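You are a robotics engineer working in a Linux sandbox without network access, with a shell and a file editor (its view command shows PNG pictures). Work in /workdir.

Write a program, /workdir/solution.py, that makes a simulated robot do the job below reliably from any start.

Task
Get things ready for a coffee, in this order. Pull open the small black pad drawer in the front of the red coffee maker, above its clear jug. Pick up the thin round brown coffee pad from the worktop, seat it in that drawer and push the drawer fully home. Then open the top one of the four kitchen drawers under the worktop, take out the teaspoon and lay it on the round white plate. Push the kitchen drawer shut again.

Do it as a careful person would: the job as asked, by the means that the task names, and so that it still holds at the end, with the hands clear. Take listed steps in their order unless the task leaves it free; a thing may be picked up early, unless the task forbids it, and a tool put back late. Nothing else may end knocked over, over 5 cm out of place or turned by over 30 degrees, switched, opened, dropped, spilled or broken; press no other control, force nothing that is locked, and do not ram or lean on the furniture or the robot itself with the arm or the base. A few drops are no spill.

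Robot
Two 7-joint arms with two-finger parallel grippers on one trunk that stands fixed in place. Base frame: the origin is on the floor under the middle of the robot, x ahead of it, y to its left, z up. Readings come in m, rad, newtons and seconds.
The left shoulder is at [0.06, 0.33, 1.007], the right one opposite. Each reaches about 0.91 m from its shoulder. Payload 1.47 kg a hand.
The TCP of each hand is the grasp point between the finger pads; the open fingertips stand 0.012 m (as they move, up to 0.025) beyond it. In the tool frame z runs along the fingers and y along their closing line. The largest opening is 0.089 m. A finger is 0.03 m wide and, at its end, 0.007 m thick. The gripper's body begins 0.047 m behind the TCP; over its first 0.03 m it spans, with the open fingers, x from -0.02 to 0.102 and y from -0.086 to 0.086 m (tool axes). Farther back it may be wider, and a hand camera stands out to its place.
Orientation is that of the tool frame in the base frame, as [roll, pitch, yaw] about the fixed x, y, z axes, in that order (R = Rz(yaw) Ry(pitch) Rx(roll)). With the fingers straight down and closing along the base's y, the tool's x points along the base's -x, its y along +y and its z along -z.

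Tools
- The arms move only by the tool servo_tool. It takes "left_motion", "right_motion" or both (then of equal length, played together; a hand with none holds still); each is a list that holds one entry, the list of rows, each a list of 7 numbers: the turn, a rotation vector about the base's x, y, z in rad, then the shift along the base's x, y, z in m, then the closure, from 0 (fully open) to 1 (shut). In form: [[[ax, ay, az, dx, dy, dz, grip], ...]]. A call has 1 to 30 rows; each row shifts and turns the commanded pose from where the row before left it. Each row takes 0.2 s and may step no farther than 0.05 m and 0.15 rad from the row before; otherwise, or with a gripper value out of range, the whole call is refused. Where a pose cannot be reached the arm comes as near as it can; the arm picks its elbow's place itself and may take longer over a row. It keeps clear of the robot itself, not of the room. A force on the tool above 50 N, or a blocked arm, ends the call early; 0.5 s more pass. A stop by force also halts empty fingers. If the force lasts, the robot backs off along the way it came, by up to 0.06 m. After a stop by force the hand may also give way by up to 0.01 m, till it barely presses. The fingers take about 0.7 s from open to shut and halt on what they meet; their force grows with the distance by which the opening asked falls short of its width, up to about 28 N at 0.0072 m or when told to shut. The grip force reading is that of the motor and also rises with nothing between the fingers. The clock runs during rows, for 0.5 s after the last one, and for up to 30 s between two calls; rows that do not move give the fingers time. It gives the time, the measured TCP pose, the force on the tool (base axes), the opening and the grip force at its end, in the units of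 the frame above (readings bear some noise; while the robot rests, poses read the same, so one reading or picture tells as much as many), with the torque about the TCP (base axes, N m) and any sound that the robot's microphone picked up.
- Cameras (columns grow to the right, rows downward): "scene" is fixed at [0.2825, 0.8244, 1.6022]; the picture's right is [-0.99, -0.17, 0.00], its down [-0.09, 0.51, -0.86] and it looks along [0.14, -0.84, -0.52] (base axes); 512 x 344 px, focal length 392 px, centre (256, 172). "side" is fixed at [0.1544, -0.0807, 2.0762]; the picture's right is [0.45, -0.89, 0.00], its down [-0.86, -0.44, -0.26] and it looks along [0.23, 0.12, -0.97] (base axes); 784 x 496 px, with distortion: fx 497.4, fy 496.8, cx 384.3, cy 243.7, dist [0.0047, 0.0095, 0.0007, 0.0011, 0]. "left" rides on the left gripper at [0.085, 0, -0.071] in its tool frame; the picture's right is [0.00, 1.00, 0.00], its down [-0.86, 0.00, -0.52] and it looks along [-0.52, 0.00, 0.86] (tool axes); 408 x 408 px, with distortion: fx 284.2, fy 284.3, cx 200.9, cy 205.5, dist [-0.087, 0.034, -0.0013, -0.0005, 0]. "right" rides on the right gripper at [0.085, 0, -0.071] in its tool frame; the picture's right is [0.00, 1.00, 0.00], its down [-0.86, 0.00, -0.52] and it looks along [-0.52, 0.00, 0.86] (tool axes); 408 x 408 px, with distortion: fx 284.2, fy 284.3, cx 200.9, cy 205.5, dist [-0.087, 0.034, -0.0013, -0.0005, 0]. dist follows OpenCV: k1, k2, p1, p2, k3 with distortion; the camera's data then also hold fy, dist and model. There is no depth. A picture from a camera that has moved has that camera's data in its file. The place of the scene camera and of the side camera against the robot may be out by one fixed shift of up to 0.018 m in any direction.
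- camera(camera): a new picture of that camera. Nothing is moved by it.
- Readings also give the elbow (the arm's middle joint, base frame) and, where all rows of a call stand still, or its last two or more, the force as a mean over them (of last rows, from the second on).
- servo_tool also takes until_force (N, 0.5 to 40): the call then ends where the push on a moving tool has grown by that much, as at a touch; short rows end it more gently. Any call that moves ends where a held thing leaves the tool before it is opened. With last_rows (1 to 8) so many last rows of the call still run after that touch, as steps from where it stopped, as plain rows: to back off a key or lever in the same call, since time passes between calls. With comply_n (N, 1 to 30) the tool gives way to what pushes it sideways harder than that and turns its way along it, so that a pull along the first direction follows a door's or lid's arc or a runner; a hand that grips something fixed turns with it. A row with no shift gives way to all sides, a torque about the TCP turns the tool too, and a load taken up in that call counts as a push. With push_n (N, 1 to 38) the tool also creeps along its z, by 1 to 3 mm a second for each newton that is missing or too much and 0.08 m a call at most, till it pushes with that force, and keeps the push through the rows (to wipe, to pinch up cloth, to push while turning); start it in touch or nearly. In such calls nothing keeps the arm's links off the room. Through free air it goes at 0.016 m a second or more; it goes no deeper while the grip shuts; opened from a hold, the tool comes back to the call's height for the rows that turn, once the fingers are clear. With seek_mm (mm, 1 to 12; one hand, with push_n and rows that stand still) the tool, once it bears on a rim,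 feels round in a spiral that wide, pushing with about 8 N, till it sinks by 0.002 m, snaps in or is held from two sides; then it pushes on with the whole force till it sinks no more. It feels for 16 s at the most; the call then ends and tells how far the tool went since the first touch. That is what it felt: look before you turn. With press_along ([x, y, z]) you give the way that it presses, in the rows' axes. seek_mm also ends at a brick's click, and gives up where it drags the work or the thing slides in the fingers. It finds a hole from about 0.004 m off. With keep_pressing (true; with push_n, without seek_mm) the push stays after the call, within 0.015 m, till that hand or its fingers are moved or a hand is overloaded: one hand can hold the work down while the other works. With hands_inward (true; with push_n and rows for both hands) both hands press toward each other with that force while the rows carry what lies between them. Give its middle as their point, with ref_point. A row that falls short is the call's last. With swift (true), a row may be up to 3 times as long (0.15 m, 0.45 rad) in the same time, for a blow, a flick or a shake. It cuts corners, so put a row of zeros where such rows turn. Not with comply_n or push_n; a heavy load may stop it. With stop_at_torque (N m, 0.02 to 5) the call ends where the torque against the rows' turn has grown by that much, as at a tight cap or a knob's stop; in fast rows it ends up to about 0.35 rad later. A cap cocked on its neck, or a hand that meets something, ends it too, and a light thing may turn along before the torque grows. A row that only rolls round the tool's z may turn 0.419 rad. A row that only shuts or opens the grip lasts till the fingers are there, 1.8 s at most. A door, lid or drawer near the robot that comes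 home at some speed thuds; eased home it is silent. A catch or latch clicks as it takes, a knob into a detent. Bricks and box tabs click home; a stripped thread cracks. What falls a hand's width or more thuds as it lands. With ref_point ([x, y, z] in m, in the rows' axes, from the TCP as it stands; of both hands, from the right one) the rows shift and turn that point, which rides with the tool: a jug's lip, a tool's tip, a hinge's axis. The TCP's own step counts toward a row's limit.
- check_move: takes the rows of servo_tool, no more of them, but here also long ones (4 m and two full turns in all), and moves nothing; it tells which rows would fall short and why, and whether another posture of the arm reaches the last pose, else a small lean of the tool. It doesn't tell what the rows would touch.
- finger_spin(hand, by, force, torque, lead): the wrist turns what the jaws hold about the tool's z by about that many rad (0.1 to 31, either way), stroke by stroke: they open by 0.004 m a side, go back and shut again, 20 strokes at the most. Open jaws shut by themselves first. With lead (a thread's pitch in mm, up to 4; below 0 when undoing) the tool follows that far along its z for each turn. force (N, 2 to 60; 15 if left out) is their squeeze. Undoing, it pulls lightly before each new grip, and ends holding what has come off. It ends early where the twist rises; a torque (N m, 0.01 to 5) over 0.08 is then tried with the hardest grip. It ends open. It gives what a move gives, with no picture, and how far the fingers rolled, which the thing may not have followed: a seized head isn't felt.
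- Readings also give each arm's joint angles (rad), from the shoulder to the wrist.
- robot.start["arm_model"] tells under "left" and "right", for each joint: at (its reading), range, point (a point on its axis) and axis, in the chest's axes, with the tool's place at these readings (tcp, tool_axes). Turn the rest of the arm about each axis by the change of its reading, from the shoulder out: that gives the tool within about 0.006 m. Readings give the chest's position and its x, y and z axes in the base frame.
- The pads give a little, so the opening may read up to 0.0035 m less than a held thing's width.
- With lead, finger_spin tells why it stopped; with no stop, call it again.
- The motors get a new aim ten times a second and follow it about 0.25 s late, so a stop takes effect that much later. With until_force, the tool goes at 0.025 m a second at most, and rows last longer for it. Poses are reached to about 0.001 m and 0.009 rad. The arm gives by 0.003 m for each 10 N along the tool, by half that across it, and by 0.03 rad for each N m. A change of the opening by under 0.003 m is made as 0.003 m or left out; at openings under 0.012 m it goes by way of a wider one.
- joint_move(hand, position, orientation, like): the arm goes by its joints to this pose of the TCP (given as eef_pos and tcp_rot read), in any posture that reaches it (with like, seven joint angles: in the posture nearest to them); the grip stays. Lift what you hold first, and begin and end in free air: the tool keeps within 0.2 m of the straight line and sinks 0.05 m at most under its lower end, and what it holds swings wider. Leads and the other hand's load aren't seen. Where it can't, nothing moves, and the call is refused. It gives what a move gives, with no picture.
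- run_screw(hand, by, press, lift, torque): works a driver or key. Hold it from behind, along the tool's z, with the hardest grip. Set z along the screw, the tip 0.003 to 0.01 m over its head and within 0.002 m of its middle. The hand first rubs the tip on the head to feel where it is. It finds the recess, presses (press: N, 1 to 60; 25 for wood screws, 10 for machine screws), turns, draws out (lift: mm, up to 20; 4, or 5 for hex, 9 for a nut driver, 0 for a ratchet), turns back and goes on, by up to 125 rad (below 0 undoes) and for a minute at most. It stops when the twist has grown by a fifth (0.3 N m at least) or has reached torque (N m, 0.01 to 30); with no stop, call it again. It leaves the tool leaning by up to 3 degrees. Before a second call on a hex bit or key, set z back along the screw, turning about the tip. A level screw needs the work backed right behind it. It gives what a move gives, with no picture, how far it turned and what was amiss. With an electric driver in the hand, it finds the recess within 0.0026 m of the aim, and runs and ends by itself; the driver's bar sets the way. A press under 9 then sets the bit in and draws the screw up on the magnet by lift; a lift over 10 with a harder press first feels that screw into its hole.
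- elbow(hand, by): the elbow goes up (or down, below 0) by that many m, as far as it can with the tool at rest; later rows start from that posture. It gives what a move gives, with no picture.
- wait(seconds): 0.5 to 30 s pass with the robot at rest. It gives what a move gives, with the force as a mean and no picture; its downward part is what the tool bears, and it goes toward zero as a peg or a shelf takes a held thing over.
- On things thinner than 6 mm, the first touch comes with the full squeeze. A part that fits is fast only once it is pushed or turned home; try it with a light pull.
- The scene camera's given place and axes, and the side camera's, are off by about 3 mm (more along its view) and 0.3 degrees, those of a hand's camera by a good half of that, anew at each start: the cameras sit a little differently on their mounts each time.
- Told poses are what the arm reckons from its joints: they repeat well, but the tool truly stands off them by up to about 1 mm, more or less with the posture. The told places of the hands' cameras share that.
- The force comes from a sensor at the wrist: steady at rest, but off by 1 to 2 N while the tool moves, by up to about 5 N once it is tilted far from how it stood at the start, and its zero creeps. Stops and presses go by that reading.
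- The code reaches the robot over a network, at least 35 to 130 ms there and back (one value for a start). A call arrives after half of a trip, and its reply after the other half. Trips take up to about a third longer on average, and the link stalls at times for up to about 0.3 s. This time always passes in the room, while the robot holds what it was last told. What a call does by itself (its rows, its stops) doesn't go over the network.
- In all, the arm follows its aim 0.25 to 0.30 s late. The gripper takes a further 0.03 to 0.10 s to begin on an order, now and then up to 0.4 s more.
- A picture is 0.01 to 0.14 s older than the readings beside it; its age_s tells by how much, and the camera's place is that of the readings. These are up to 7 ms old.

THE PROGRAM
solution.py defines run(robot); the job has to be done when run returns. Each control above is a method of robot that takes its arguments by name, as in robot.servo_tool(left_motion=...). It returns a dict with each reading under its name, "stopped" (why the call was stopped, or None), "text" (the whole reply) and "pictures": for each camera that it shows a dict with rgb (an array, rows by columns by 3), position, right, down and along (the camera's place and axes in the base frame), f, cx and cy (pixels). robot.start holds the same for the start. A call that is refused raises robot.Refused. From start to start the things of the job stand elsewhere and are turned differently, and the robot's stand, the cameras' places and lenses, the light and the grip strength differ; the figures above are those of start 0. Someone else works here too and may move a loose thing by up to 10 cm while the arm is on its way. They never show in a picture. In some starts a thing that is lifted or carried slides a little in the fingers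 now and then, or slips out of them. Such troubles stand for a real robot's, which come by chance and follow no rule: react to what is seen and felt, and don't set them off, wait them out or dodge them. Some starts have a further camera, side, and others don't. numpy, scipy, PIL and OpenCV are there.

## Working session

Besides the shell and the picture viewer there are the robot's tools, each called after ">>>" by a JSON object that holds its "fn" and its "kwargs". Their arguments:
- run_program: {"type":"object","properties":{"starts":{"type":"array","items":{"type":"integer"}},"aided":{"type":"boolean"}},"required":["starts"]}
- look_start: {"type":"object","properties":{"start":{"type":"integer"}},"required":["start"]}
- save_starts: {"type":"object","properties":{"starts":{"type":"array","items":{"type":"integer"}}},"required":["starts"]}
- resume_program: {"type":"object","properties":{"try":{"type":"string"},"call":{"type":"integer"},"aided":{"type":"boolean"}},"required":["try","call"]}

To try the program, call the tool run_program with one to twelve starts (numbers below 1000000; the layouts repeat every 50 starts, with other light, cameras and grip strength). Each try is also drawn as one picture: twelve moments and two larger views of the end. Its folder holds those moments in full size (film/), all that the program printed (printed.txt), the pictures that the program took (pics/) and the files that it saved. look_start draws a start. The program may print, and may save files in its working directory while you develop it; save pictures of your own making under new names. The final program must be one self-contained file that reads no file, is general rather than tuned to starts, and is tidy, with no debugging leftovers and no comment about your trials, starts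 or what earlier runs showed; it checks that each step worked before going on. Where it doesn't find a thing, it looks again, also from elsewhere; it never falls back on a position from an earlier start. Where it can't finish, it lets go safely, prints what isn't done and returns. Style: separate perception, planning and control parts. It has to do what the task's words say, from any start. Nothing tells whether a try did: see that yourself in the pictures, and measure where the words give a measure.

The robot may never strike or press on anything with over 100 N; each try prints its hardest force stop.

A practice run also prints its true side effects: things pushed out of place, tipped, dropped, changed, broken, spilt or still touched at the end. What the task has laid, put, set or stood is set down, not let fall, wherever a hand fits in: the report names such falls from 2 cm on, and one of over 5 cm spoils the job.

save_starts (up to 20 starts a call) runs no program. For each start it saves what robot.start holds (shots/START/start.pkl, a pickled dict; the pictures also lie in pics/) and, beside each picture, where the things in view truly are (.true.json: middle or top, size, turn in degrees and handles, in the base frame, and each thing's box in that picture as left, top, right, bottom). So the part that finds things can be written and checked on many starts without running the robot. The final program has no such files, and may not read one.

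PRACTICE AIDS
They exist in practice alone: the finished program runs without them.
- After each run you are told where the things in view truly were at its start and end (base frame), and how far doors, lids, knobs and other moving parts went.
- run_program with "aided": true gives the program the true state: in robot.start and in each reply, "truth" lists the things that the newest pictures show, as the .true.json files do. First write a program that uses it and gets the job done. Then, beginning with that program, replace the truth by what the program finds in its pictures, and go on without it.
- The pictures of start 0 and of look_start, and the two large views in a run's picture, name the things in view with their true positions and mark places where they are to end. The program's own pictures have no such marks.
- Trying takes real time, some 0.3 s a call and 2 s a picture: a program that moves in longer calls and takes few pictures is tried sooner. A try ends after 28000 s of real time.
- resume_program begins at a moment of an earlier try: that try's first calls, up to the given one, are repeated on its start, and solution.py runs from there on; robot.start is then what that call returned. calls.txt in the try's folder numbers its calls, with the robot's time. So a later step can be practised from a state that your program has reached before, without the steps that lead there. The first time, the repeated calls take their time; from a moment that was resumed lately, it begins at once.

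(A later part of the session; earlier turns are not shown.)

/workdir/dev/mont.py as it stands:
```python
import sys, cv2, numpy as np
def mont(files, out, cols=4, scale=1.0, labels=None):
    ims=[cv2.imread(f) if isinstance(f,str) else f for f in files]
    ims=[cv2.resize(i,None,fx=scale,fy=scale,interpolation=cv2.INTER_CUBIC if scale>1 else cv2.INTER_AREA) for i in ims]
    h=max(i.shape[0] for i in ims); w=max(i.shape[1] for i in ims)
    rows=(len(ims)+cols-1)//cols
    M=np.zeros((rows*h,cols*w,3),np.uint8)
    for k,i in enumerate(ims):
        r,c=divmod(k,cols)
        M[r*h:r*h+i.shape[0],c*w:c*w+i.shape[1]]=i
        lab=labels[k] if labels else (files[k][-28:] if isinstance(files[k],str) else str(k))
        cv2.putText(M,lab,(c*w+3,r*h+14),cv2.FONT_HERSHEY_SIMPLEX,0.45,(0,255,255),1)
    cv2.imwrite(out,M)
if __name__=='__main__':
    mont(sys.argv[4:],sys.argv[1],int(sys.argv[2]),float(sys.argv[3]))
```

>>> {"fn": "run_program", "kwargs": {"starts": [0,1,3,35,5,14], "aided": true}}

```text
start 0: the program ran to its end; ended at 54 s after 32 calls; force stops 0; side effects: none; picture: runs/006_start0/film.png
truly, at the start (base frame, m): coffee maker pad drawer middle [0.764, -0.05, 1.09], slid to -0.0 (shut 0.0, open 0.115); coffee pad middle [0.543, 0.052, 0.915], turned 78.0 degrees; coffee basket top [0.775, -0.05, 1.083], turned -90.0 degrees; top cooker side unit drawer middle [0.725, 0.143, 0.778], slid to 0.0 (shut 0.0, open 0.475); plate 2h top [0.577, -0.176, 0.915], turned 1.0 degrees
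truly, at the end (base frame, m): coffee maker pad drawer middle [0.764, -0.05, 1.09], slid to -0.0 (shut 0.0, open 0.115); coffee pad middle [0.543, 0.052, 0.915], turned 78.0 degrees; coffee basket top [0.775, -0.05, 1.083], turned -90.0 degrees; top cooker side unit drawer middle [0.38, 0.143, 0.778], slid to 0.3445 (shut 0.0, open 0.475); teaspoon middle [0.434, 0.025, 0.767], turned -64.0 degrees; plate 2h top [0.577, -0.176, 0.915], turned 1.0 degrees; coffee pad dish middle [0.6, 0.2, 0.922], turned -90.0 degrees; toaster browning dial middle [0.692, 0.37, 0.948], turned to 100.0 degrees (shut 0.0, open 250.0)
truly, parts that move: coffee maker pad drawer slides from 0 (shut) to 115 (open) mm: -0 at the start, -0 to -0 on the way, -0 at the end; top cooker side unit drawer slides from 0 (shut) to 475 (open) mm: 0 at the start, 0 to 344.5 on the way, 344.5 at the end; toaster browning dial turns from 0 (shut) to 250 (open) degrees: 100 at the start, 100 to 100 on the way, 100 at the end; second cooker side unit drawer slides from 0 (shut) to 475 (open) mm: 0 at the start, 0 to 0 on the way, 0 at the end; third cooker side unit drawer slides from 0 (shut) to 475 (open) mm: 0 at the start, 0 to 0 on the way, 0 at the end
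]
park right t 4.8 p [0.1637, -0.6106, 1.2673] F [-0.1, -0.1, 0.2] w 0.0889 q [ 0.49 -0.79 -0.66  1.43 -0.62  2.28 -2.37] stop None
PLAN handle right {'lean': 75, 'roll': -90, 'swing': 0, 'along': 0.03} 2 [ 1.32  0.72 -0.01  1.87 -1.65  1.21 -2.14]
handle right t 14.8 p [0.4064, 0.1726, 0.8152] F [0.6, 1.2, -4.1] w 0.0889 q [ 1.32  0.73 -0.01  1.86 -1.65  1.21 -2.14] stop None
at right t 19.2 p [0.4735, 0.1732, 0.7969] F [0.6, 0.9, -3.5] w 0.0399 q [ 1.23  0.82 -0.06  1.75 -1.73  1.1  -2.15] stop None
grip right t 20.4 p [0.4737, 0.1732, 0.797] F [0.9, 0.7, -3.8] w 0.011 q [ 1.23  0.82 -0.06  1.75 -1.73  1.1  -2.14] stop None
pull right t 21.2 p [0.473, 0.1732, 0.797] F [6.5, 5.1, -3.9] w 0.011 q [ 1.23  0.82 -0.06  1.75 -1.73  1.11 -2.14] stop None
pull right t 22.1 p [0.4709, 0.1734, 0.7972] F [17.5, 11.5, -5.5] w 0.011 q [ 1.24  0.82 -0.06  1.76 -1.73  1.12 -2.13] stop None
pull right t 23.4 p [0.4343, 0.1733, 0.797] F [1.9, 3.4, -3.9] w 0.0118 q [ 1.28  0.79 -0.04  1.81 -1.69  1.17 -2.12] stop None
pull right t 25.4 p [0.3536, 0.1733, 0.7972] F [0.6, 3.4, -3.8] w 0.0118 q [ 1.38  0.74  0.04  1.89 -1.59  1.28 -2.09] stop None
widest 0.33499999999999985
PLAN rim right {'lean': 0, 'roll': 180, 'along': 0} 2 [ 1.24  0.41 -0.36  1.57  0.15  1.19 -0.72]
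rim right t 35.1 p [0.3982, 0.143, 0.9521] F [0.0, -0.2, 0.0] w 0.0399 q [ 1.23  0.41 -0.34  1.57  0.14  1.19 -0.71] stop None
0.12
at right t 41.0 p [0.3987, 0.1426, 0.8722] F [0.0, -0.1, 0.3] w 0.0502 q [ 1.2   0.48 -0.3   1.69  0.17  0.99 -0.73] stop None
grip right t 42.3 p [0.3985, 0.1423, 0.873] F [-0.6, -2.2, 2.3] w 0.0179 q [ 1.2   0.48 -0.3   1.7   0.17  0.99 -0.73] stop None
pull right t 46.5 p [0.183, 0.1427, 0.8728] F [-0.8, -2.1, 2.7] w 0.0179 q [ 1.47  0.18 -0.16  2.12  0.03  0.85 -0.27] stop None
PLAN look drawer right {'r': 0} 1 [ 1.29  0.06 -0.22  1.79 -0.01  1.41 -2.01]
look drawer right t 52.9 p [0.2853, 0.0797, 1.0238] F [-0.3, 0.2, -0.1] w 0.0889 q [ 1.23  0.06 -0.16  1.79 -0.02  1.41 -2.  ] stop None
PLAN look drawer right {'r': 0} 1 [ 1.25  0.29 -0.12  1.54  0.12  1.23 -2.11]
look drawer right t 54.2 p [0.2858, 0.2064, 1.0233] F [0.4, -0.2, 0.5] w 0.0889 q [ 1.22  0.29 -0.08  1.53  0.1   1.24 -2.1 ] stop None
DRAWER {'name': 'top cooker side unit drawer', 'centre': [0.38, 0.143, 0.778], 'handles': [[0.134, 0.143, 0.796]], 'moves': 'slides', 'axis': [-1.0, 0.0, 0.0], 'now': 0.3445, 'shut_open': [0.0, 0.475]}
SPOON [ 0.3   -0.118 -0.029] -64.0 [0.14, 0.029, 0.014] out 0.33499999999999985

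start 1: the program crashed; ended at 46 s after 27 calls; force stops 1, the hardest at 50 N; side effects: east u2 drawer4 is still touched; picture: runs/006_start1/film.png
truly, at the start (base frame, m): coffee maker pad drawer middle [0.54, -0.54, 1.09], slid to -0.0 (shut 0.0, open 0.115); coffee pad middle [0.542, -0.353, 0.915], turned -14.0 degrees; top cooker side unit drawer middle [0.649, -0.376, 0.778], slid to 0.0 (shut 0.0, open 0.475); plate 2h top [0.337, -0.476, 0.915], turned -132.0 degrees; egg boiler switch middle [0.166, -0.818, 0.943], turned to -10.0 degrees (shut -10.0, open 10.0); egg boiler lid middle [0.234, -0.898, 1.023], turned -135.0 degrees; plate middle [0.337, -0.476, 0.921], turned -132.0 degrees; coffee maker switch middle [0.414, -0.612, 0.943], turned to -10.0 degrees (shut -10.0, open 10.0); coffee maker tank middle [0.493, -0.688, 1.01], turned -135.0 degrees; egg boiler middle [0.218, -0.882, 0.945], turned -135.0 degrees
truly, at the end (base frame, m): coffee maker pad drawer middle [0.54, -0.54, 1.09], slid to -0.0 (shut 0.0, open 0.115); coffee pad middle [0.542, -0.353, 0.915], turned -14.0 degrees; top cooker side unit drawer middle [0.514, -0.241, 0.778], slid to 0.1908 (shut 0.0, open 0.475); teaspoon middle [0.472, -0.281, 0.767], turned -65.0 degrees; plate 2h top [0.337, -0.476, 0.915], turned -132.0 degrees; coffee pad dish middle [0.601, -0.247, 0.922], turned -135.0 degrees; plate middle [0.337, -0.476, 0.921], turned -132.0 degrees; toaster browning dial middle [0.786, -0.192, 0.948], turned to 100.0 degrees (shut 0.0, open 250.0)
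truly, parts that move: coffee maker pad drawer slides from 0 (shut) to 115 (open) mm: -0 at the start, -0 to -0 on the way, -0 at the end; top cooker side unit drawer slides from 0 (shut) to 475 (open) mm: 0 at the start, 0 to 191.2 on the way, 190.8 at the end; egg boiler switch turns from -10 (shut) to 10 (open) degrees: -10 at the start, -10 to -10 on the way, -10 at the end; coffee maker switch turns from -10 (shut) to 10 (open) degrees: -10 at the start, -10 to -10 on the way, -10 at the end; second cooker side unit drawer slides from 0 (shut) to 475 (open) mm: 0 at the start, 0 to 0 on the way, 0 at the end; toaster browning dial turns from 0 (shut) to 250 (open) degrees: 100 at the start, 100 to 100 on the way, 100 at the end; toaster cancel button slides from 0 (shut) to 2 (open) mm: -0 at the start, -0 to -0 on the way, -0 at the end; third cooker side unit drawer slides from 0 (shut) to 475 (open) mm: 0 at the start, 0 to 0 on the way, 0 at the end
F [-0.3, 0.2, 0.2] w 0.0888 q [-0.83 -0.38 -0.25  1.49 -0.1   2.01  1.69] stop None
PLAN handle right {'lean': 75, 'roll': 90, 'swing': 0, 'along': 0.03} 2 [ 1.19  0.53 -0.18  2.23 -1.21  1.34  1.16]
handle right t 14.7 p [0.4448, -0.1286, 0.8158] F [0.0, 0.7, -0.3] w 0.0888 q [ 1.17  0.53 -0.16  2.22 -1.21  1.35  1.16] stop None
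at right t 19.3 p [0.4921, -0.1777, 0.7976] F [0.3, 0.3, -0.5] w 0.04 q [ 1.08  0.58 -0.24  2.24 -1.35  1.23  1.2 ] stop None
grip right t 20.5 p [0.4918, -0.1764, 0.7971] F [-0.7, 1.1, -0.4] w 0.0112 q [ 1.07  0.57 -0.24  2.24 -1.35  1.23  1.22] stop None
pull right t 21.4 p [0.4915, -0.1762, 0.797] F [3.3, -0.8, -0.5] w 0.0112 q [ 1.08  0.58 -0.24  2.24 -1.35  1.23  1.22] stop None
pull right t 22.2 p [0.4903, -0.1751, 0.7969] F [13.3, -5.1, -0.4] w 0.0112 q [ 1.08  0.58 -0.24  2.24 -1.34  1.24  1.21] stop None
pull right t 23.4 p [0.4655, -0.1502, 0.7969] F [0.8, -1.2, -0.2] w 0.0116 q [ 1.12  0.58 -0.19  2.23 -1.27  1.29  1.2 ] stop None
pull right t 26.2 p [0.4067, -0.0915, 0.7972] F [-1.4, 0.9, -0.5] w 0.012 q [ 1.22  0.6  -0.09  2.15 -1.12  1.41  1.18] stop None
widest 0.2049999999999999
PLAN rim right {'lean': 0, 'roll': 180, 'along': 0} 2 [ 0.75 -0.21 -0.26  2.3  -0.06  1.04 -0.26]
rim right t 34.5 p [0.4176, -0.1449, 0.9518] F [-0.1, 0.5, -0.2] w 0.0404 q [ 0.74 -0.21 -0.25  2.3  -0.06  1.05 -0.26] stop None
0.1205
at right t 40.2 p [0.4171, -0.144, 0.8723] F [-0.4, 0.4, 0.4] w 0.0504 q [ 0.73 -0.09 -0.25  2.43 -0.04  0.79 -0.28] stop None
grip right t 41.4 p [0.4169, -0.1437, 0.8729] F [0.2, 2.0, 1.3] w 0.018 q [ 0.73 -0.09 -0.24  2.43 -0.04  0.79 -0.27] stop None
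pull right t 43.6 p [0.3734, -0.1003, 0.8728] F [35.8, -33.4, 0.3] w 0.018 q [ 0.79 -0.14 -0.15  2.48 -0.06  0.78 -0.09] stop None
Traceback (most recent call last):
  File "solution.py", line 517, in run
    A.set_width(h,0.05); A.go(h,o.poses[3]); sc.drawer_out=d; A.set_width(h,0.089)
                         ~~~~^^^^^^^^^^^^^^
  File "solution.py", line 385, in go
    raise Trouble(f"the {hand} arm was stopped: {self.readings['stopped']}")
<run_path>.Trouble: the right arm was stopped: stopped in row 3 (right hand): the force on the tool passed its limit at 50 N (the readings are from after the stop); the commanded pose is now the measured one

start 3: the program ran to its end; ended at 49 s after 30 calls; force stops 0; side effects: none; picture: runs/006_start3/film.png
truly, at the start (base frame, m): coffee maker pad drawer middle [0.858, 0.151, 1.09], slid to -0.0 (shut 0.0, open 0.115); coffee pad middle [0.651, 0.102, 0.915], turned -124.0 degrees; coffee basket top [0.866, 0.159, 1.083], turned -45.0 degrees; top cooker side unit drawer middle [0.694, 0.26, 0.778], slid to 0.0 (shut 0.0, open 0.475); plate 2h top [0.8, -0.084, 0.915], turned 45.0 degrees
truly, at the end (base frame, m): coffee maker pad drawer middle [0.858, 0.151, 1.09], slid to -0.0 (shut 0.0, open 0.115); coffee pad middle [0.651, 0.102, 0.915], turned -124.0 degrees; coffee basket top [0.866, 0.159, 1.083], turned -45.0 degrees; top cooker side unit drawer middle [0.514, 0.08, 0.778], slid to 0.2549 (shut 0.0, open 0.475); teaspoon middle [0.663, 0.026, 0.767], turned -63.0 degrees; plate 2h top [0.8, -0.084, 0.915], turned 45.0 degrees; coffee pad dish middle [0.566, 0.212, 0.922], turned -45.0 degrees; toaster browning dial middle [0.51, 0.397, 0.948], turned to 100.0 degrees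 (shut 0.0, open 250.0); toaster cancel button middle [0.47, 0.442, 0.948], slid to -0.0 (shut 0.0, open 0.002); plate middle [0.8, -0.084, 0.921], turned 45.0 degrees
truly, parts that move: coffee maker pad drawer slides from 0 (shut) to 115 (open) mm: -0 at the start, -0 to -0 on the way, -0 at the end; top cooker side unit drawer slides from 0 (shut) to 475 (open) mm: 0 at the start, 0 to 255.4 on the way, 254.9 at the end; toaster browning dial turns from 0 (shut) to 250 (open) degrees: 100 at the start, 100 to 100 on the way, 100 at the end; toaster cancel button slides from 0 (shut) to 2 (open) mm: -0 at the start, -0 to -0 on the way, -0 at the end; second cooker side unit drawer slides from 0 (shut) to 475 (open) mm: 0 at the start, 0 to 0 on the way, 0 at the end; third cooker side unit drawer slides from 0 (shut) to 475 (open) mm: 0 at the start, 0 to 0 on the way, 0 at the end
42 -0.64  2.3  -2.35]
park right t 4.0 p [0.1641, -0.6112, 1.2678] F [-0.1, -0.2, 0.0] w 0.0887 q [ 0.51 -0.8  -0.66  1.43 -0.63  2.29 -2.35] stop None
PLAN handle left {'lean': 75, 'roll': 90, 'swing': 0, 'along': 0.03} 2 [ 0.97  0.67  0.14  1.97 -1.23  1.56 -2.03]
handle left t 10.2 p [0.448, 0.0556, 0.815] F [1.7, -0.8, 0.4] w 0.0887 q [ 0.95  0.67  0.17  1.96 -1.23  1.57 -2.03] stop None
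at left t 14.1 p [0.4956, 0.1031, 0.797] F [1.7, -0.8, 0.2] w 0.04 q [ 0.86  0.68  0.1   2.01 -1.34  1.46 -2.01] stop None
grip left t 15.3 p [0.4959, 0.1036, 0.7975] F [2.0, -0.2, 2.8] w 0.0112 q [ 0.86  0.68  0.1   2.01 -1.34  1.46 -2.02] stop None
pull left t 16.1 p [0.4955, 0.1032, 0.7975] F [5.7, 1.7, 3.4] w 0.0112 q [ 0.86  0.68  0.1   2.01 -1.34  1.46 -2.02] stop None
pull left t 17.0 p [0.4942, 0.1018, 0.7973] F [15.4, 6.2, 1.7] w 0.0112 q [ 0.87  0.68  0.1   2.01 -1.34  1.47 -2.01] stop None
pull left t 18.2 p [0.4681, 0.0761, 0.7976] F [1.9, 1.6, 7.4] w 0.0115 q [ 0.91  0.7   0.14  1.99 -1.29  1.51 -2.  ] stop None
pull left t 20.2 p [0.4096, 0.0174, 0.7974] F [-0.4, 1.2, 8.3] w 0.0115 q [ 1.03  0.76  0.21  1.86 -1.18  1.64 -2.  ] stop None
widest 0.2699999999999999
PLAN rim left {'lean': 0, 'roll': 0, 'along': 0} 2 [ 0.72  0.13 -0.08  1.93  0.01  1.08 -0.15]
rim left t 28.5 p [0.4628, 0.0287, 0.952] F [-0.7, -0.1, -0.5] w 0.0396 q [ 0.71  0.12 -0.07  1.94  0.01  1.08 -0.15] stop None
0.1217
at left t 34.3 p [0.4628, 0.0282, 0.8723] F [0.0, 0.1, 0.0] w 0.0497 q [ 0.7   0.22 -0.06  2.05  0.02  0.87 -0.16] stop None
grip left t 35.5 p [0.4624, 0.0278, 0.8728] F [-2.0, 0.3, 1.2] w 0.018 q [ 0.7   0.22 -0.06  2.05  0.02  0.87 -0.15] stop None
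pull left t 38.7 p [0.3736, -0.0611, 0.8727] F [20.7, 29.6, 6.1] w 0.018 q [ 0.86  0.22  0.04  2.05 -0.04  0.87  0.14] stop None
PLAN look drawer left {'r': 0} 1 [ 0.75  0.19 -0.03  1.67  0.05  1.17 -1.7 ]
look drawer left t 47.5 p [0.474, -0.0498, 1.0237] F [0.0, 0.0, -0.1] w 0.0887 q [ 0.71  0.19  0.02  1.67  0.04  1.16 -1.7 ] stop None
PLAN look drawer left {'r': 0} 1 [ 0.71 -0.05  0.01  1.92  0.02  1.39 -1.58]
look drawer left t 48.8 p [0.3845, 0.0395, 1.024] F [0.1, 0.2, 0.2] w 0.0887 q [ 0.7  -0.05  0.02  1.92  0.03  1.39 -1.59] stop None
DRAWER {'name': 'top cooker side unit drawer', 'centre': [0.514, 0.08, 0.778], 'handles': [[0.34, -0.095, 0.796]], 'moves': 'slides', 'axis': [-0.71, -0.71, 0.0], 'now': 0.2549, 'shut_open': [0.0, 0.475]}
SPOON [ 0.314 -0.143 -0.029] -108.0 [0.14, 0.029, 0.014] out 0.2699999999999999

start 35: the program ran to its end; ended at 55 s after 36 calls; force stops 0; side effects: none; picture: runs/006_start35/film.png
truly, at the start (base frame, m): coffee maker pad drawer middle [0.505, -0.504, 1.09], slid to -0.0 (shut 0.0, open 0.115); coffee pad middle [0.451, -0.291, 0.915], turned -68.0 degrees; top cooker side unit drawer middle [0.614, -0.341, 0.778], slid to 0.0 (shut 0.0, open 0.475); plate 2h top [0.292, -0.435, 0.915], turned 30.0 degrees; plate middle [0.292, -0.435, 0.921], turned 30.0 degrees; coffee jug middle [0.498, -0.497, 0.992], turned -135.0 degrees; coffee maker switch middle [0.379, -0.577, 0.943], turned to -10.0 degrees (shut -10.0, open 10.0); coffee maker middle [0.493, -0.574, 1.035], turned -135.0 degrees; coffee maker tank middle [0.458, -0.652, 1.01], turned -135.0 degrees
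truly, at the end (base frame, m): coffee maker pad drawer middle [0.505, -0.504, 1.09], slid to -0.0 (shut 0.0, open 0.115); coffee pad middle [0.451, -0.291, 0.915], turned -68.0 degrees; top cooker side unit drawer middle [0.514, -0.241, 0.778], slid to 0.1409 (shut 0.0, open 0.475); teaspoon middle [0.533, -0.07, 0.767], turned 96.0 degrees; plate 2h top [0.292, -0.435, 0.915], turned 30.0 degrees; coffee pad dish middle [0.566, -0.212, 0.922], turned -135.0 degrees; toaster browning dial middle [0.751, -0.156, 0.948], turned to 100.0 degrees (shut 0.0, open 250.0); toaster cancel button middle [0.796, -0.116, 0.948], slid to -0.0 (shut 0.0, open 0.002); plate middle [0.292, -0.435, 0.921], turned 30.0 degrees; toaster lever middle [0.849, -0.212, 1.036], slid to -0.0 (shut 0.0, open 0.076); coffee jug middle [0.498, -0.497, 0.992], turned -135.0 degrees; toaster middle [0.871, -0.234, 1.005], turned -135.0 degrees
truly, parts that move: coffee maker pad drawer slides from 0 (shut) to 115 (open) mm: -0 at the start, -0 to -0 on the way, -0 at the end; top cooker side unit drawer slides from 0 (shut) to 475 (open) mm: 0 at the start, 0 to 141.1 on the way, 140.9 at the end; coffee maker switch turns from -10 (shut) to 10 (open) degrees: -10 at the start, -10 to -10 on the way, -10 at the end; egg boiler switch turns from -10 (shut) to 10 (open) degrees: -10 at the start, -10 to -10 on the way, -10 at the end; toaster browning dial turns from 0 (shut) to 250 (open) degrees: 100 at the start, 100 to 100 on the way, 100 at the end; toaster cancel button slides from 0 (shut) to 2 (open) mm: -0 at the start, -0 to -0 on the way, -0 at the end; second cooker side unit drawer slides from 0 (shut) to 475 (open) mm: 0 at the start, 0 to 0 on the way, 0 at the end; third cooker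 side unit drawer slides from 0 (shut) to 475 (open) mm: 0 at the start, 0 to 0 on the way, 0 at the end
6] stop None
PLAN handle right {'lean': 75, 'roll': 90, 'swing': 0, 'along': 0.03} 2 [ 0.71  0.61  0.45  2.15 -1.29  1.68  1.24]
handle right t 14.6 p [0.4099, -0.0936, 0.8148] F [-0.3, 0.4, -0.5] w 0.0888 q [ 0.73  0.61  0.43  2.14 -1.28  1.67  1.23] stop None
at right t 18.7 p [0.4577, -0.1425, 0.7975] F [0.3, 0.2, 0.1] w 0.0404 q [ 0.64  0.6   0.35  2.21 -1.42  1.55  1.25] stop None
grip right t 19.9 p [0.4578, -0.1422, 0.7969] F [0.1, 0.5, 0.0] w 0.0112 q [ 0.64  0.61  0.35  2.21 -1.42  1.55  1.26] stop None
pull right t 20.7 p [0.4572, -0.1414, 0.7968] F [4.2, -3.1, 0.1] w 0.0112 q [ 0.64  0.61  0.35  2.2  -1.42  1.56  1.26] stop None
pull right t 21.6 p [0.4531, -0.1375, 0.7968] F [8.9, -4.0, 0.0] w 0.0116 q [ 0.65  0.61  0.35  2.2  -1.4   1.56  1.25] stop None
pull right t 22.6 p [0.4307, -0.1151, 0.7969] F [-0.6, 1.9, 0.1] w 0.0116 q [ 0.7   0.63  0.39  2.17 -1.35  1.6   1.25] stop None
pull right t 24.6 p [0.3721, -0.0566, 0.7969] F [-0.1, 2.0, 0.0] w 0.0116 q [ 0.84  0.71  0.45  2.05 -1.22  1.73  1.27] stop None
widest 0.15499999999999997
PLAN rim right {'lean': 0, 'roll': 180, 'along': 0} 2 [ 0.6  -0.25  0.    2.34  0.    1.04 -0.19]
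rim right t 34.8 p [0.3819, -0.109, 0.9516] F [0.2, 0.1, 0.2] w 0.0404 q [ 0.59 -0.24  0.    2.34  0.01  1.04 -0.19] stop None
0.1197
at right t 40.5 p [0.3831, -0.1094, 0.8717] F [0.0, -0.1, 0.2] w 0.0504 q [ 0.58 -0.12  0.02  2.47 -0.01  0.79 -0.18] stop None
grip right t 41.8 p [0.3826, -0.1093, 0.8732] F [-0.8, 0.7, 2.1] w 0.0179 q [ 0.58 -0.12  0.02  2.47 -0.01  0.8  -0.18] stop None
pull right t 43.8 p [0.3737, -0.1004, 0.8732] F [4.8, -3.7, 0.3] w 0.0179 q [ 0.6  -0.13  0.04  2.48 -0.03  0.79 -0.13] stop stopped in row 3 (right hand): the held thing left the tool; the commanded pose is now the measured one
PLAN look drawer right {'r': 0} 2 [ 0.28 -0.34  0.09  2.2   0.01  1.4  -1.93]
look drawer right t 52.9 p [0.3858, -0.2015, 1.0237] F [0.3, 0.0, 0.0] w 0.0888 q [ 0.3  -0.34  0.07  2.2   0.01  1.4  -1.93] stop None
PLAN look drawer right {'r': 0} 1 [ 0.36 -0.11  0.09  2.02  0.09  1.13 -2.  ]
look drawer right t 55.0 p [0.4744, -0.1125, 1.0233] F [0.3, 0.0, -0.1] w 0.0888 q [ 0.35 -0.11  0.09  2.02  0.09  1.13 -2.  ] stop None
DRAWER {'name': 'top cooker side unit drawer', 'centre': [0.514, -0.241, 0.778], 'handles': [[0.339, -0.067, 0.796]], 'moves': 'slides', 'axis': [-0.71, 0.71, 0.0], 'now': 0.1409, 'shut_open': [0.0, 0.475]}
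SPOON [ 0.139  0.134 -0.029] 141.0 [0.14, 0.029, 0.014] out 0.15499999999999997

start 5: the program crashed; ended at 30 s after 17 calls; force stops 0; side effects: none; picture: runs/006_start5/film.png
truly, at the start (base frame, m): coffee maker pad drawer middle [0.714, -0.1, 1.09], slid to -0.0 (shut 0.0, open 0.115); coffee pad middle [0.496, 0.017, 0.915], turned 178.0 degrees; coffee basket top [0.725, -0.1, 1.083], turned -90.0 degrees; top cooker side unit drawer middle [0.675, 0.093, 0.778], slid to 0.0 (shut 0.0, open 0.475); plate 2h top [0.532, -0.14, 0.915], turned -92.0 degrees; coffee pad dish middle [0.55, 0.15, 0.922], turned -90.0 degrees
truly, at the end (base frame, m): coffee maker pad drawer middle [0.714, -0.1, 1.09], slid to -0.0 (shut 0.0, open 0.115); coffee pad middle [0.496, 0.017, 0.915], turned 178.0 degrees; coffee basket top [0.725, -0.1, 1.083], turned -90.0 degrees; top cooker side unit drawer middle [0.556, 0.093, 0.778], slid to 0.1192 (shut 0.0, open 0.475); plate 2h top [0.532, -0.14, 0.915], turned -92.0 degrees; coffee pad dish middle [0.55, 0.15, 0.922], turned -90.0 degrees; plate middle [0.532, -0.14, 0.921], turned -92.0 degrees
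truly, parts that move: coffee maker pad drawer slides from 0 (shut) to 115 (open) mm: -0 at the start, -0 to -0 on the way, -0 at the end; top cooker side unit drawer slides from 0 (shut) to 475 (open) mm: 0 at the start, 0 to 119.2 on the way, 119.2 at the end; coffee maker switch turns from -10 (shut) to 10 (open) degrees: -10 at the start, -10 to -10 on the way, -10 at the end; egg boiler switch turns from -10 (shut) to 10 (open) degrees: -10 at the start, -10 to -10 on the way, -10 at the end; second cooker side unit drawer slides from 0 (shut) to 475 (open) mm: 0 at the start, 0 to 0 on the way, 0 at the end; toaster browning dial turns from 0 (shut) to 250 (open) degrees: 100 at the start, 100 to 100 on the way, 100 at the end; toaster cancel button slides from 0 (shut) to 2 (open) mm: -0 at the start, -0 to -0 on the way, -0 at the end; third cooker side unit drawer slides from 0 (shut) to 475 (open) mm: 0 at the start, 0 to 0 on the way, 0 at the end

handle right t 11.7 p [0.3616, 0.0879, 0.8136] F [-0.2, 0.6, 0.8] w 0.0888 q [ 1.17  0.73  0.27  1.9  -1.4   1.6   0.98] stop None
at right t 16.5 p [0.4227, 0.0653, 0.7963] F [-0.6, 0.3, 0.6] w 0.0399 q [ 1.08  0.74  0.21  1.92 -1.5   1.48  0.99] stop None
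grip right t 17.8 p [0.423, 0.0652, 0.7969] F [-0.3, 0.2, 3.6] w 0.0108 q [ 1.08  0.75  0.21  1.92 -1.5   1.49  0.98] stop None
pull right t 18.6 p [0.4224, 0.0653, 0.7971] F [4.0, 3.9, 1.8] w 0.0108 q [ 1.08  0.75  0.21  1.93 -1.51  1.49  0.99] stop None
pull right t 19.5 p [0.4174, 0.0654, 0.797] F [9.8, 7.6, 0.5] w 0.0111 q [ 1.09  0.74  0.21  1.93 -1.5   1.5   1.  ] stop None
pull right t 20.6 p [0.3884, 0.0654, 0.7971] F [-0.3, 5.1, 3.2] w 0.0111 q [ 1.12  0.73  0.24  1.96 -1.45  1.53  1.02] stop None
pull right t 22.8 p [0.3037, 0.065, 0.7971] F [-0.6, 8.5, 2.0] w 0.0117 q [ 1.23  0.72  0.32  2.   -1.32  1.64  1.1 ] stop None
widest 0.28499999999999986
PLAN rim right {'lean': 0, 'roll': 180, 'along': 0} 2 [ 1.23  0.16 -0.28  1.9   0.05  1.09 -0.63]
Traceback (most recent call last):
  File "solution.py", line 410, in travel
    self.readings = self.robot.joint_move(
                    ~~~~~~~~~~~~~~~~~~~~~^
Refused: it found no way there; nothing moved

The above exception was the direct cause of the following exception:

Traceback (most recent call last):
  File "solution.py", line 513, in run
    o=s.start(rim_options(sc,0.12,d),boxes,'rim'); h=o.hand
  File "solution.py", line 463, in start
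    s.arms.travel(o.hand,plan.route); s.show(o.hand,tag)
    ~~~~~~~~~~~~~^^^^^^^^^^^^^^^^^^^
  File "solution.py", line 414, in travel
    raise Trouble(f"the {hand} arm refused its route: {refusal}") from refusal
<run_path>.Trouble: the right arm refused its route: it found no way there; nothing moved

start 14: the program ran to its end; ended at 50 s after 31 calls; force stops 0; side effects: none; picture: runs/006_start14/film.png
truly, at the start (base frame, m): coffee maker pad drawer middle [0.714, 0.0, 1.09], slid to -0.0 (shut 0.0, open 0.115); coffee pad middle [0.474, 0.103, 0.915], turned -69.0 degrees; coffee basket top [0.725, 0.0, 1.083], turned -90.0 degrees; top cooker side unit drawer middle [0.675, 0.193, 0.778], slid to 0.0 (shut 0.0, open 0.475); plate 2h top [0.515, -0.163, 0.915], turned -98.0 degrees; plate middle [0.515, -0.163, 0.921], turned -98.0 degrees
truly, at the end (base frame, m): coffee maker pad drawer middle [0.714, 0.0, 1.09], slid to -0.0 (shut 0.0, open 0.115); coffee pad middle [0.474, 0.103, 0.915], turned -69.0 degrees; coffee basket top [0.725, 0.0, 1.083], turned -90.0 degrees; top cooker side unit drawer middle [0.378, 0.193, 0.778], slid to 0.2966 (shut 0.0, open 0.475); teaspoon middle [0.277, 0.101, 0.767], turned 43.0 degrees; plate 2h top [0.515, -0.163, 0.915], turned -98.0 degrees; coffee pad dish middle [0.55, 0.25, 0.922], turned -90.0 degrees; toaster browning dial middle [0.642, 0.42, 0.948], turned to 100.0 degrees (shut 0.0, open 250.0); toaster cancel button middle [0.645, 0.48, 0.948], slid to -0.0 (shut 0.0, open 0.002)
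truly, parts that move: coffee maker pad drawer slides from 0 (shut) to 115 (open) mm: -0 at the start, -0 to -0 on the way, -0 at the end; top cooker side unit drawer slides from 0 (shut) to 475 (open) mm: 0 at the start, 0 to 296.6 on the way, 296.6 at the end; coffee maker switch turns from -10 (shut) to 10 (open) degrees: -10 at the start, -10 to -10 on the way, -10 at the end; egg boiler switch turns from -10 (shut) to 10 (open) degrees: -10 at the start, -10 to -10 on the way, -10 at the end; second cooker side unit drawer slides from 0 (shut) to 475 (open) mm: 0 at the start, 0 to 0 on the way, 0 at the end; toaster browning dial turns from 0 (shut) to 250 (open) degrees: 100 at the start, 100 to 100 on the way, 100 at the end; toaster cancel button slides from 0 (shut) to 2 (open) mm: -0 at the start, -0 to -0 on the way, -0 at the end; third cooker side unit drawer slides from 0 (shut) to 475 (open) mm: 0 at the start, 0 to 0 on the way, 0 at the end
t t 3.4 p [0.1614, -0.6126, 1.2666] F [-0.2, -0.3, -0.5] w 0.0889 q [ 0.5  -0.8  -0.66  1.43 -0.63  2.29 -2.36] stop None
PLAN handle right {'lean': 65, 'roll': -90, 'swing': 0, 'along': -0.03} 2 [ 1.32  0.57  0.02  1.98 -1.5   1.1  -2.23]
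handle right t 10.4 p [0.3607, 0.1625, 0.8276] F [-0.9, 1.1, -1.1] w 0.0889 q [ 1.31  0.56  0.04  1.98 -1.51  1.1  -2.23] stop None
at right t 14.2 p [0.4246, 0.1627, 0.7981] F [-0.7, 0.7, -1.2] w 0.0406 q [ 1.23  0.68 -0.01  1.88 -1.6   1.01 -2.22] stop None
grip right t 15.5 p [0.4248, 0.1626, 0.7987] F [-0.2, 0.8, 0.8] w 0.0109 q [ 1.23  0.68 -0.01  1.88 -1.6   1.01 -2.24] stop None
pull right t 16.3 p [0.4238, 0.1625, 0.799] F [4.9, 2.0, 1.5] w 0.0113 q [ 1.23  0.68 -0.01  1.88 -1.6   1.02 -2.22] stop None
pull right t 17.1 p [0.4207, 0.1626, 0.7987] F [11.8, 3.8, 1.3] w 0.0117 q [ 1.23  0.68 -0.01  1.89 -1.6   1.02 -2.21] stop None
pull right t 18.4 p [0.3871, 0.1628, 0.7989] F [0.3, -3.3, 8.7] w 0.0117 q [ 1.27  0.65  0.02  1.93 -1.56  1.07 -2.2 ] stop None
pull right t 20.4 p [0.303, 0.1626, 0.7991] F [0.2, -3.8, 10.2] w 0.0117 q [ 1.38  0.62  0.1   1.99 -1.46  1.2  -2.15] stop None
widest 0.28499999999999986
PLAN rim right {'lean': 0, 'roll': 180, 'along': 0} 2 [ 1.07  0.44 -0.    1.49  0.    1.21 -0.5 ]
rim right t 30.5 p [0.3483, 0.1935, 0.9518] F [0.1, 0.3, -0.2] w 0.0406 q [ 1.05  0.44  0.02  1.49 -0.01  1.2  -0.5 ] stop None
0.1216
at right t 36.3 p [0.3478, 0.1928, 0.872] F [-0.5, -0.1, 0.0] w 0.0503 q [ 1.08  0.51 -0.01  1.62  0.01  1.   -0.51] stop None
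grip right t 37.5 p [0.3479, 0.1926, 0.8727] F [-1.1, -2.1, 1.1] w 0.0179 q [ 1.08  0.51 -0.01  1.62  0.01  1.   -0.51] stop None
pull right t 41.0 p [0.1807, 0.1927, 0.8725] F [-1.2, -1.6, 3.3] w 0.0179 q [ 1.27  0.32  0.08  1.91 -0.04  0.91 -0.2 ] stop None
PLAN look drawer right {'r': 0} 1 [ 1.05  0.22  0.08  1.59 -0.03  1.45 -1.94]
look drawer right t 47.9 p [0.2861, 0.1302, 1.0233] F [0.2, 0.0, 0.2] w 0.0889 q [ 0.95  0.22  0.19  1.59 -0.05  1.45 -1.93] stop None
PLAN look drawer right {'r': 0} 1 [ 1.04  0.47  0.19  1.28 -0.01  1.3  -1.99]
look drawer right t 50.1 p [0.2854, 0.2564, 1.0233] F [0.1, -0.7, -0.3] w 0.0889 q [ 1.04  0.48  0.19  1.28 -0.02  1.3  -1.98] stop None
DRAWER {'name': 'top cooker side unit drawer', 'centre': [0.378, 0.193, 0.778], 'handles': [[0.131, 0.193, 0.796]], 'moves': 'slides', 'axis': [-1.0, 0.0, 0.0], 'now': 0.2966, 'shut_open': [0.0, 0.475]}
SPOON [ 0.146 -0.092 -0.029] 43.0 [0.14, 0.029, 0.014] out 0.28499999999999986
```

```bash
cd /workdir; python3 dev/mont.py view/m1.png 4 1.2 $(for s in 0 3 35 14; do ls runs/006_start$s/pics/0[0-9][1-9]_[lr]*.png runs/006_start$s/pics/0[1-9]0_[lr]*.png 2>/dev/null | sort| tail -2; done) runs/006_start0/pics/$(ls runs/006_start0/pics | grep 'right.png' | sed -n 2p)  runs/006_start35/pics/$(ls runs/006_start35/pics | grep 'right.png' | sed -n 2p); ls runs/006_start35 runs/006_start35/film
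```

```text
runs/006_start35:
01_rim.pkl
02_drawer.pkl
03_drawer.pkl
calls.txt
film
film.png
pics
printed.txt
solution.py

runs/006_start35/film:
00_0s.png
01_5s.png
02_12s.png
03_17s.png
04_23s.png
05_31s.png
06_31s.png
07_37s.png
08_42s.png
09_47s.png
10_53s.png
11_55s.png
```

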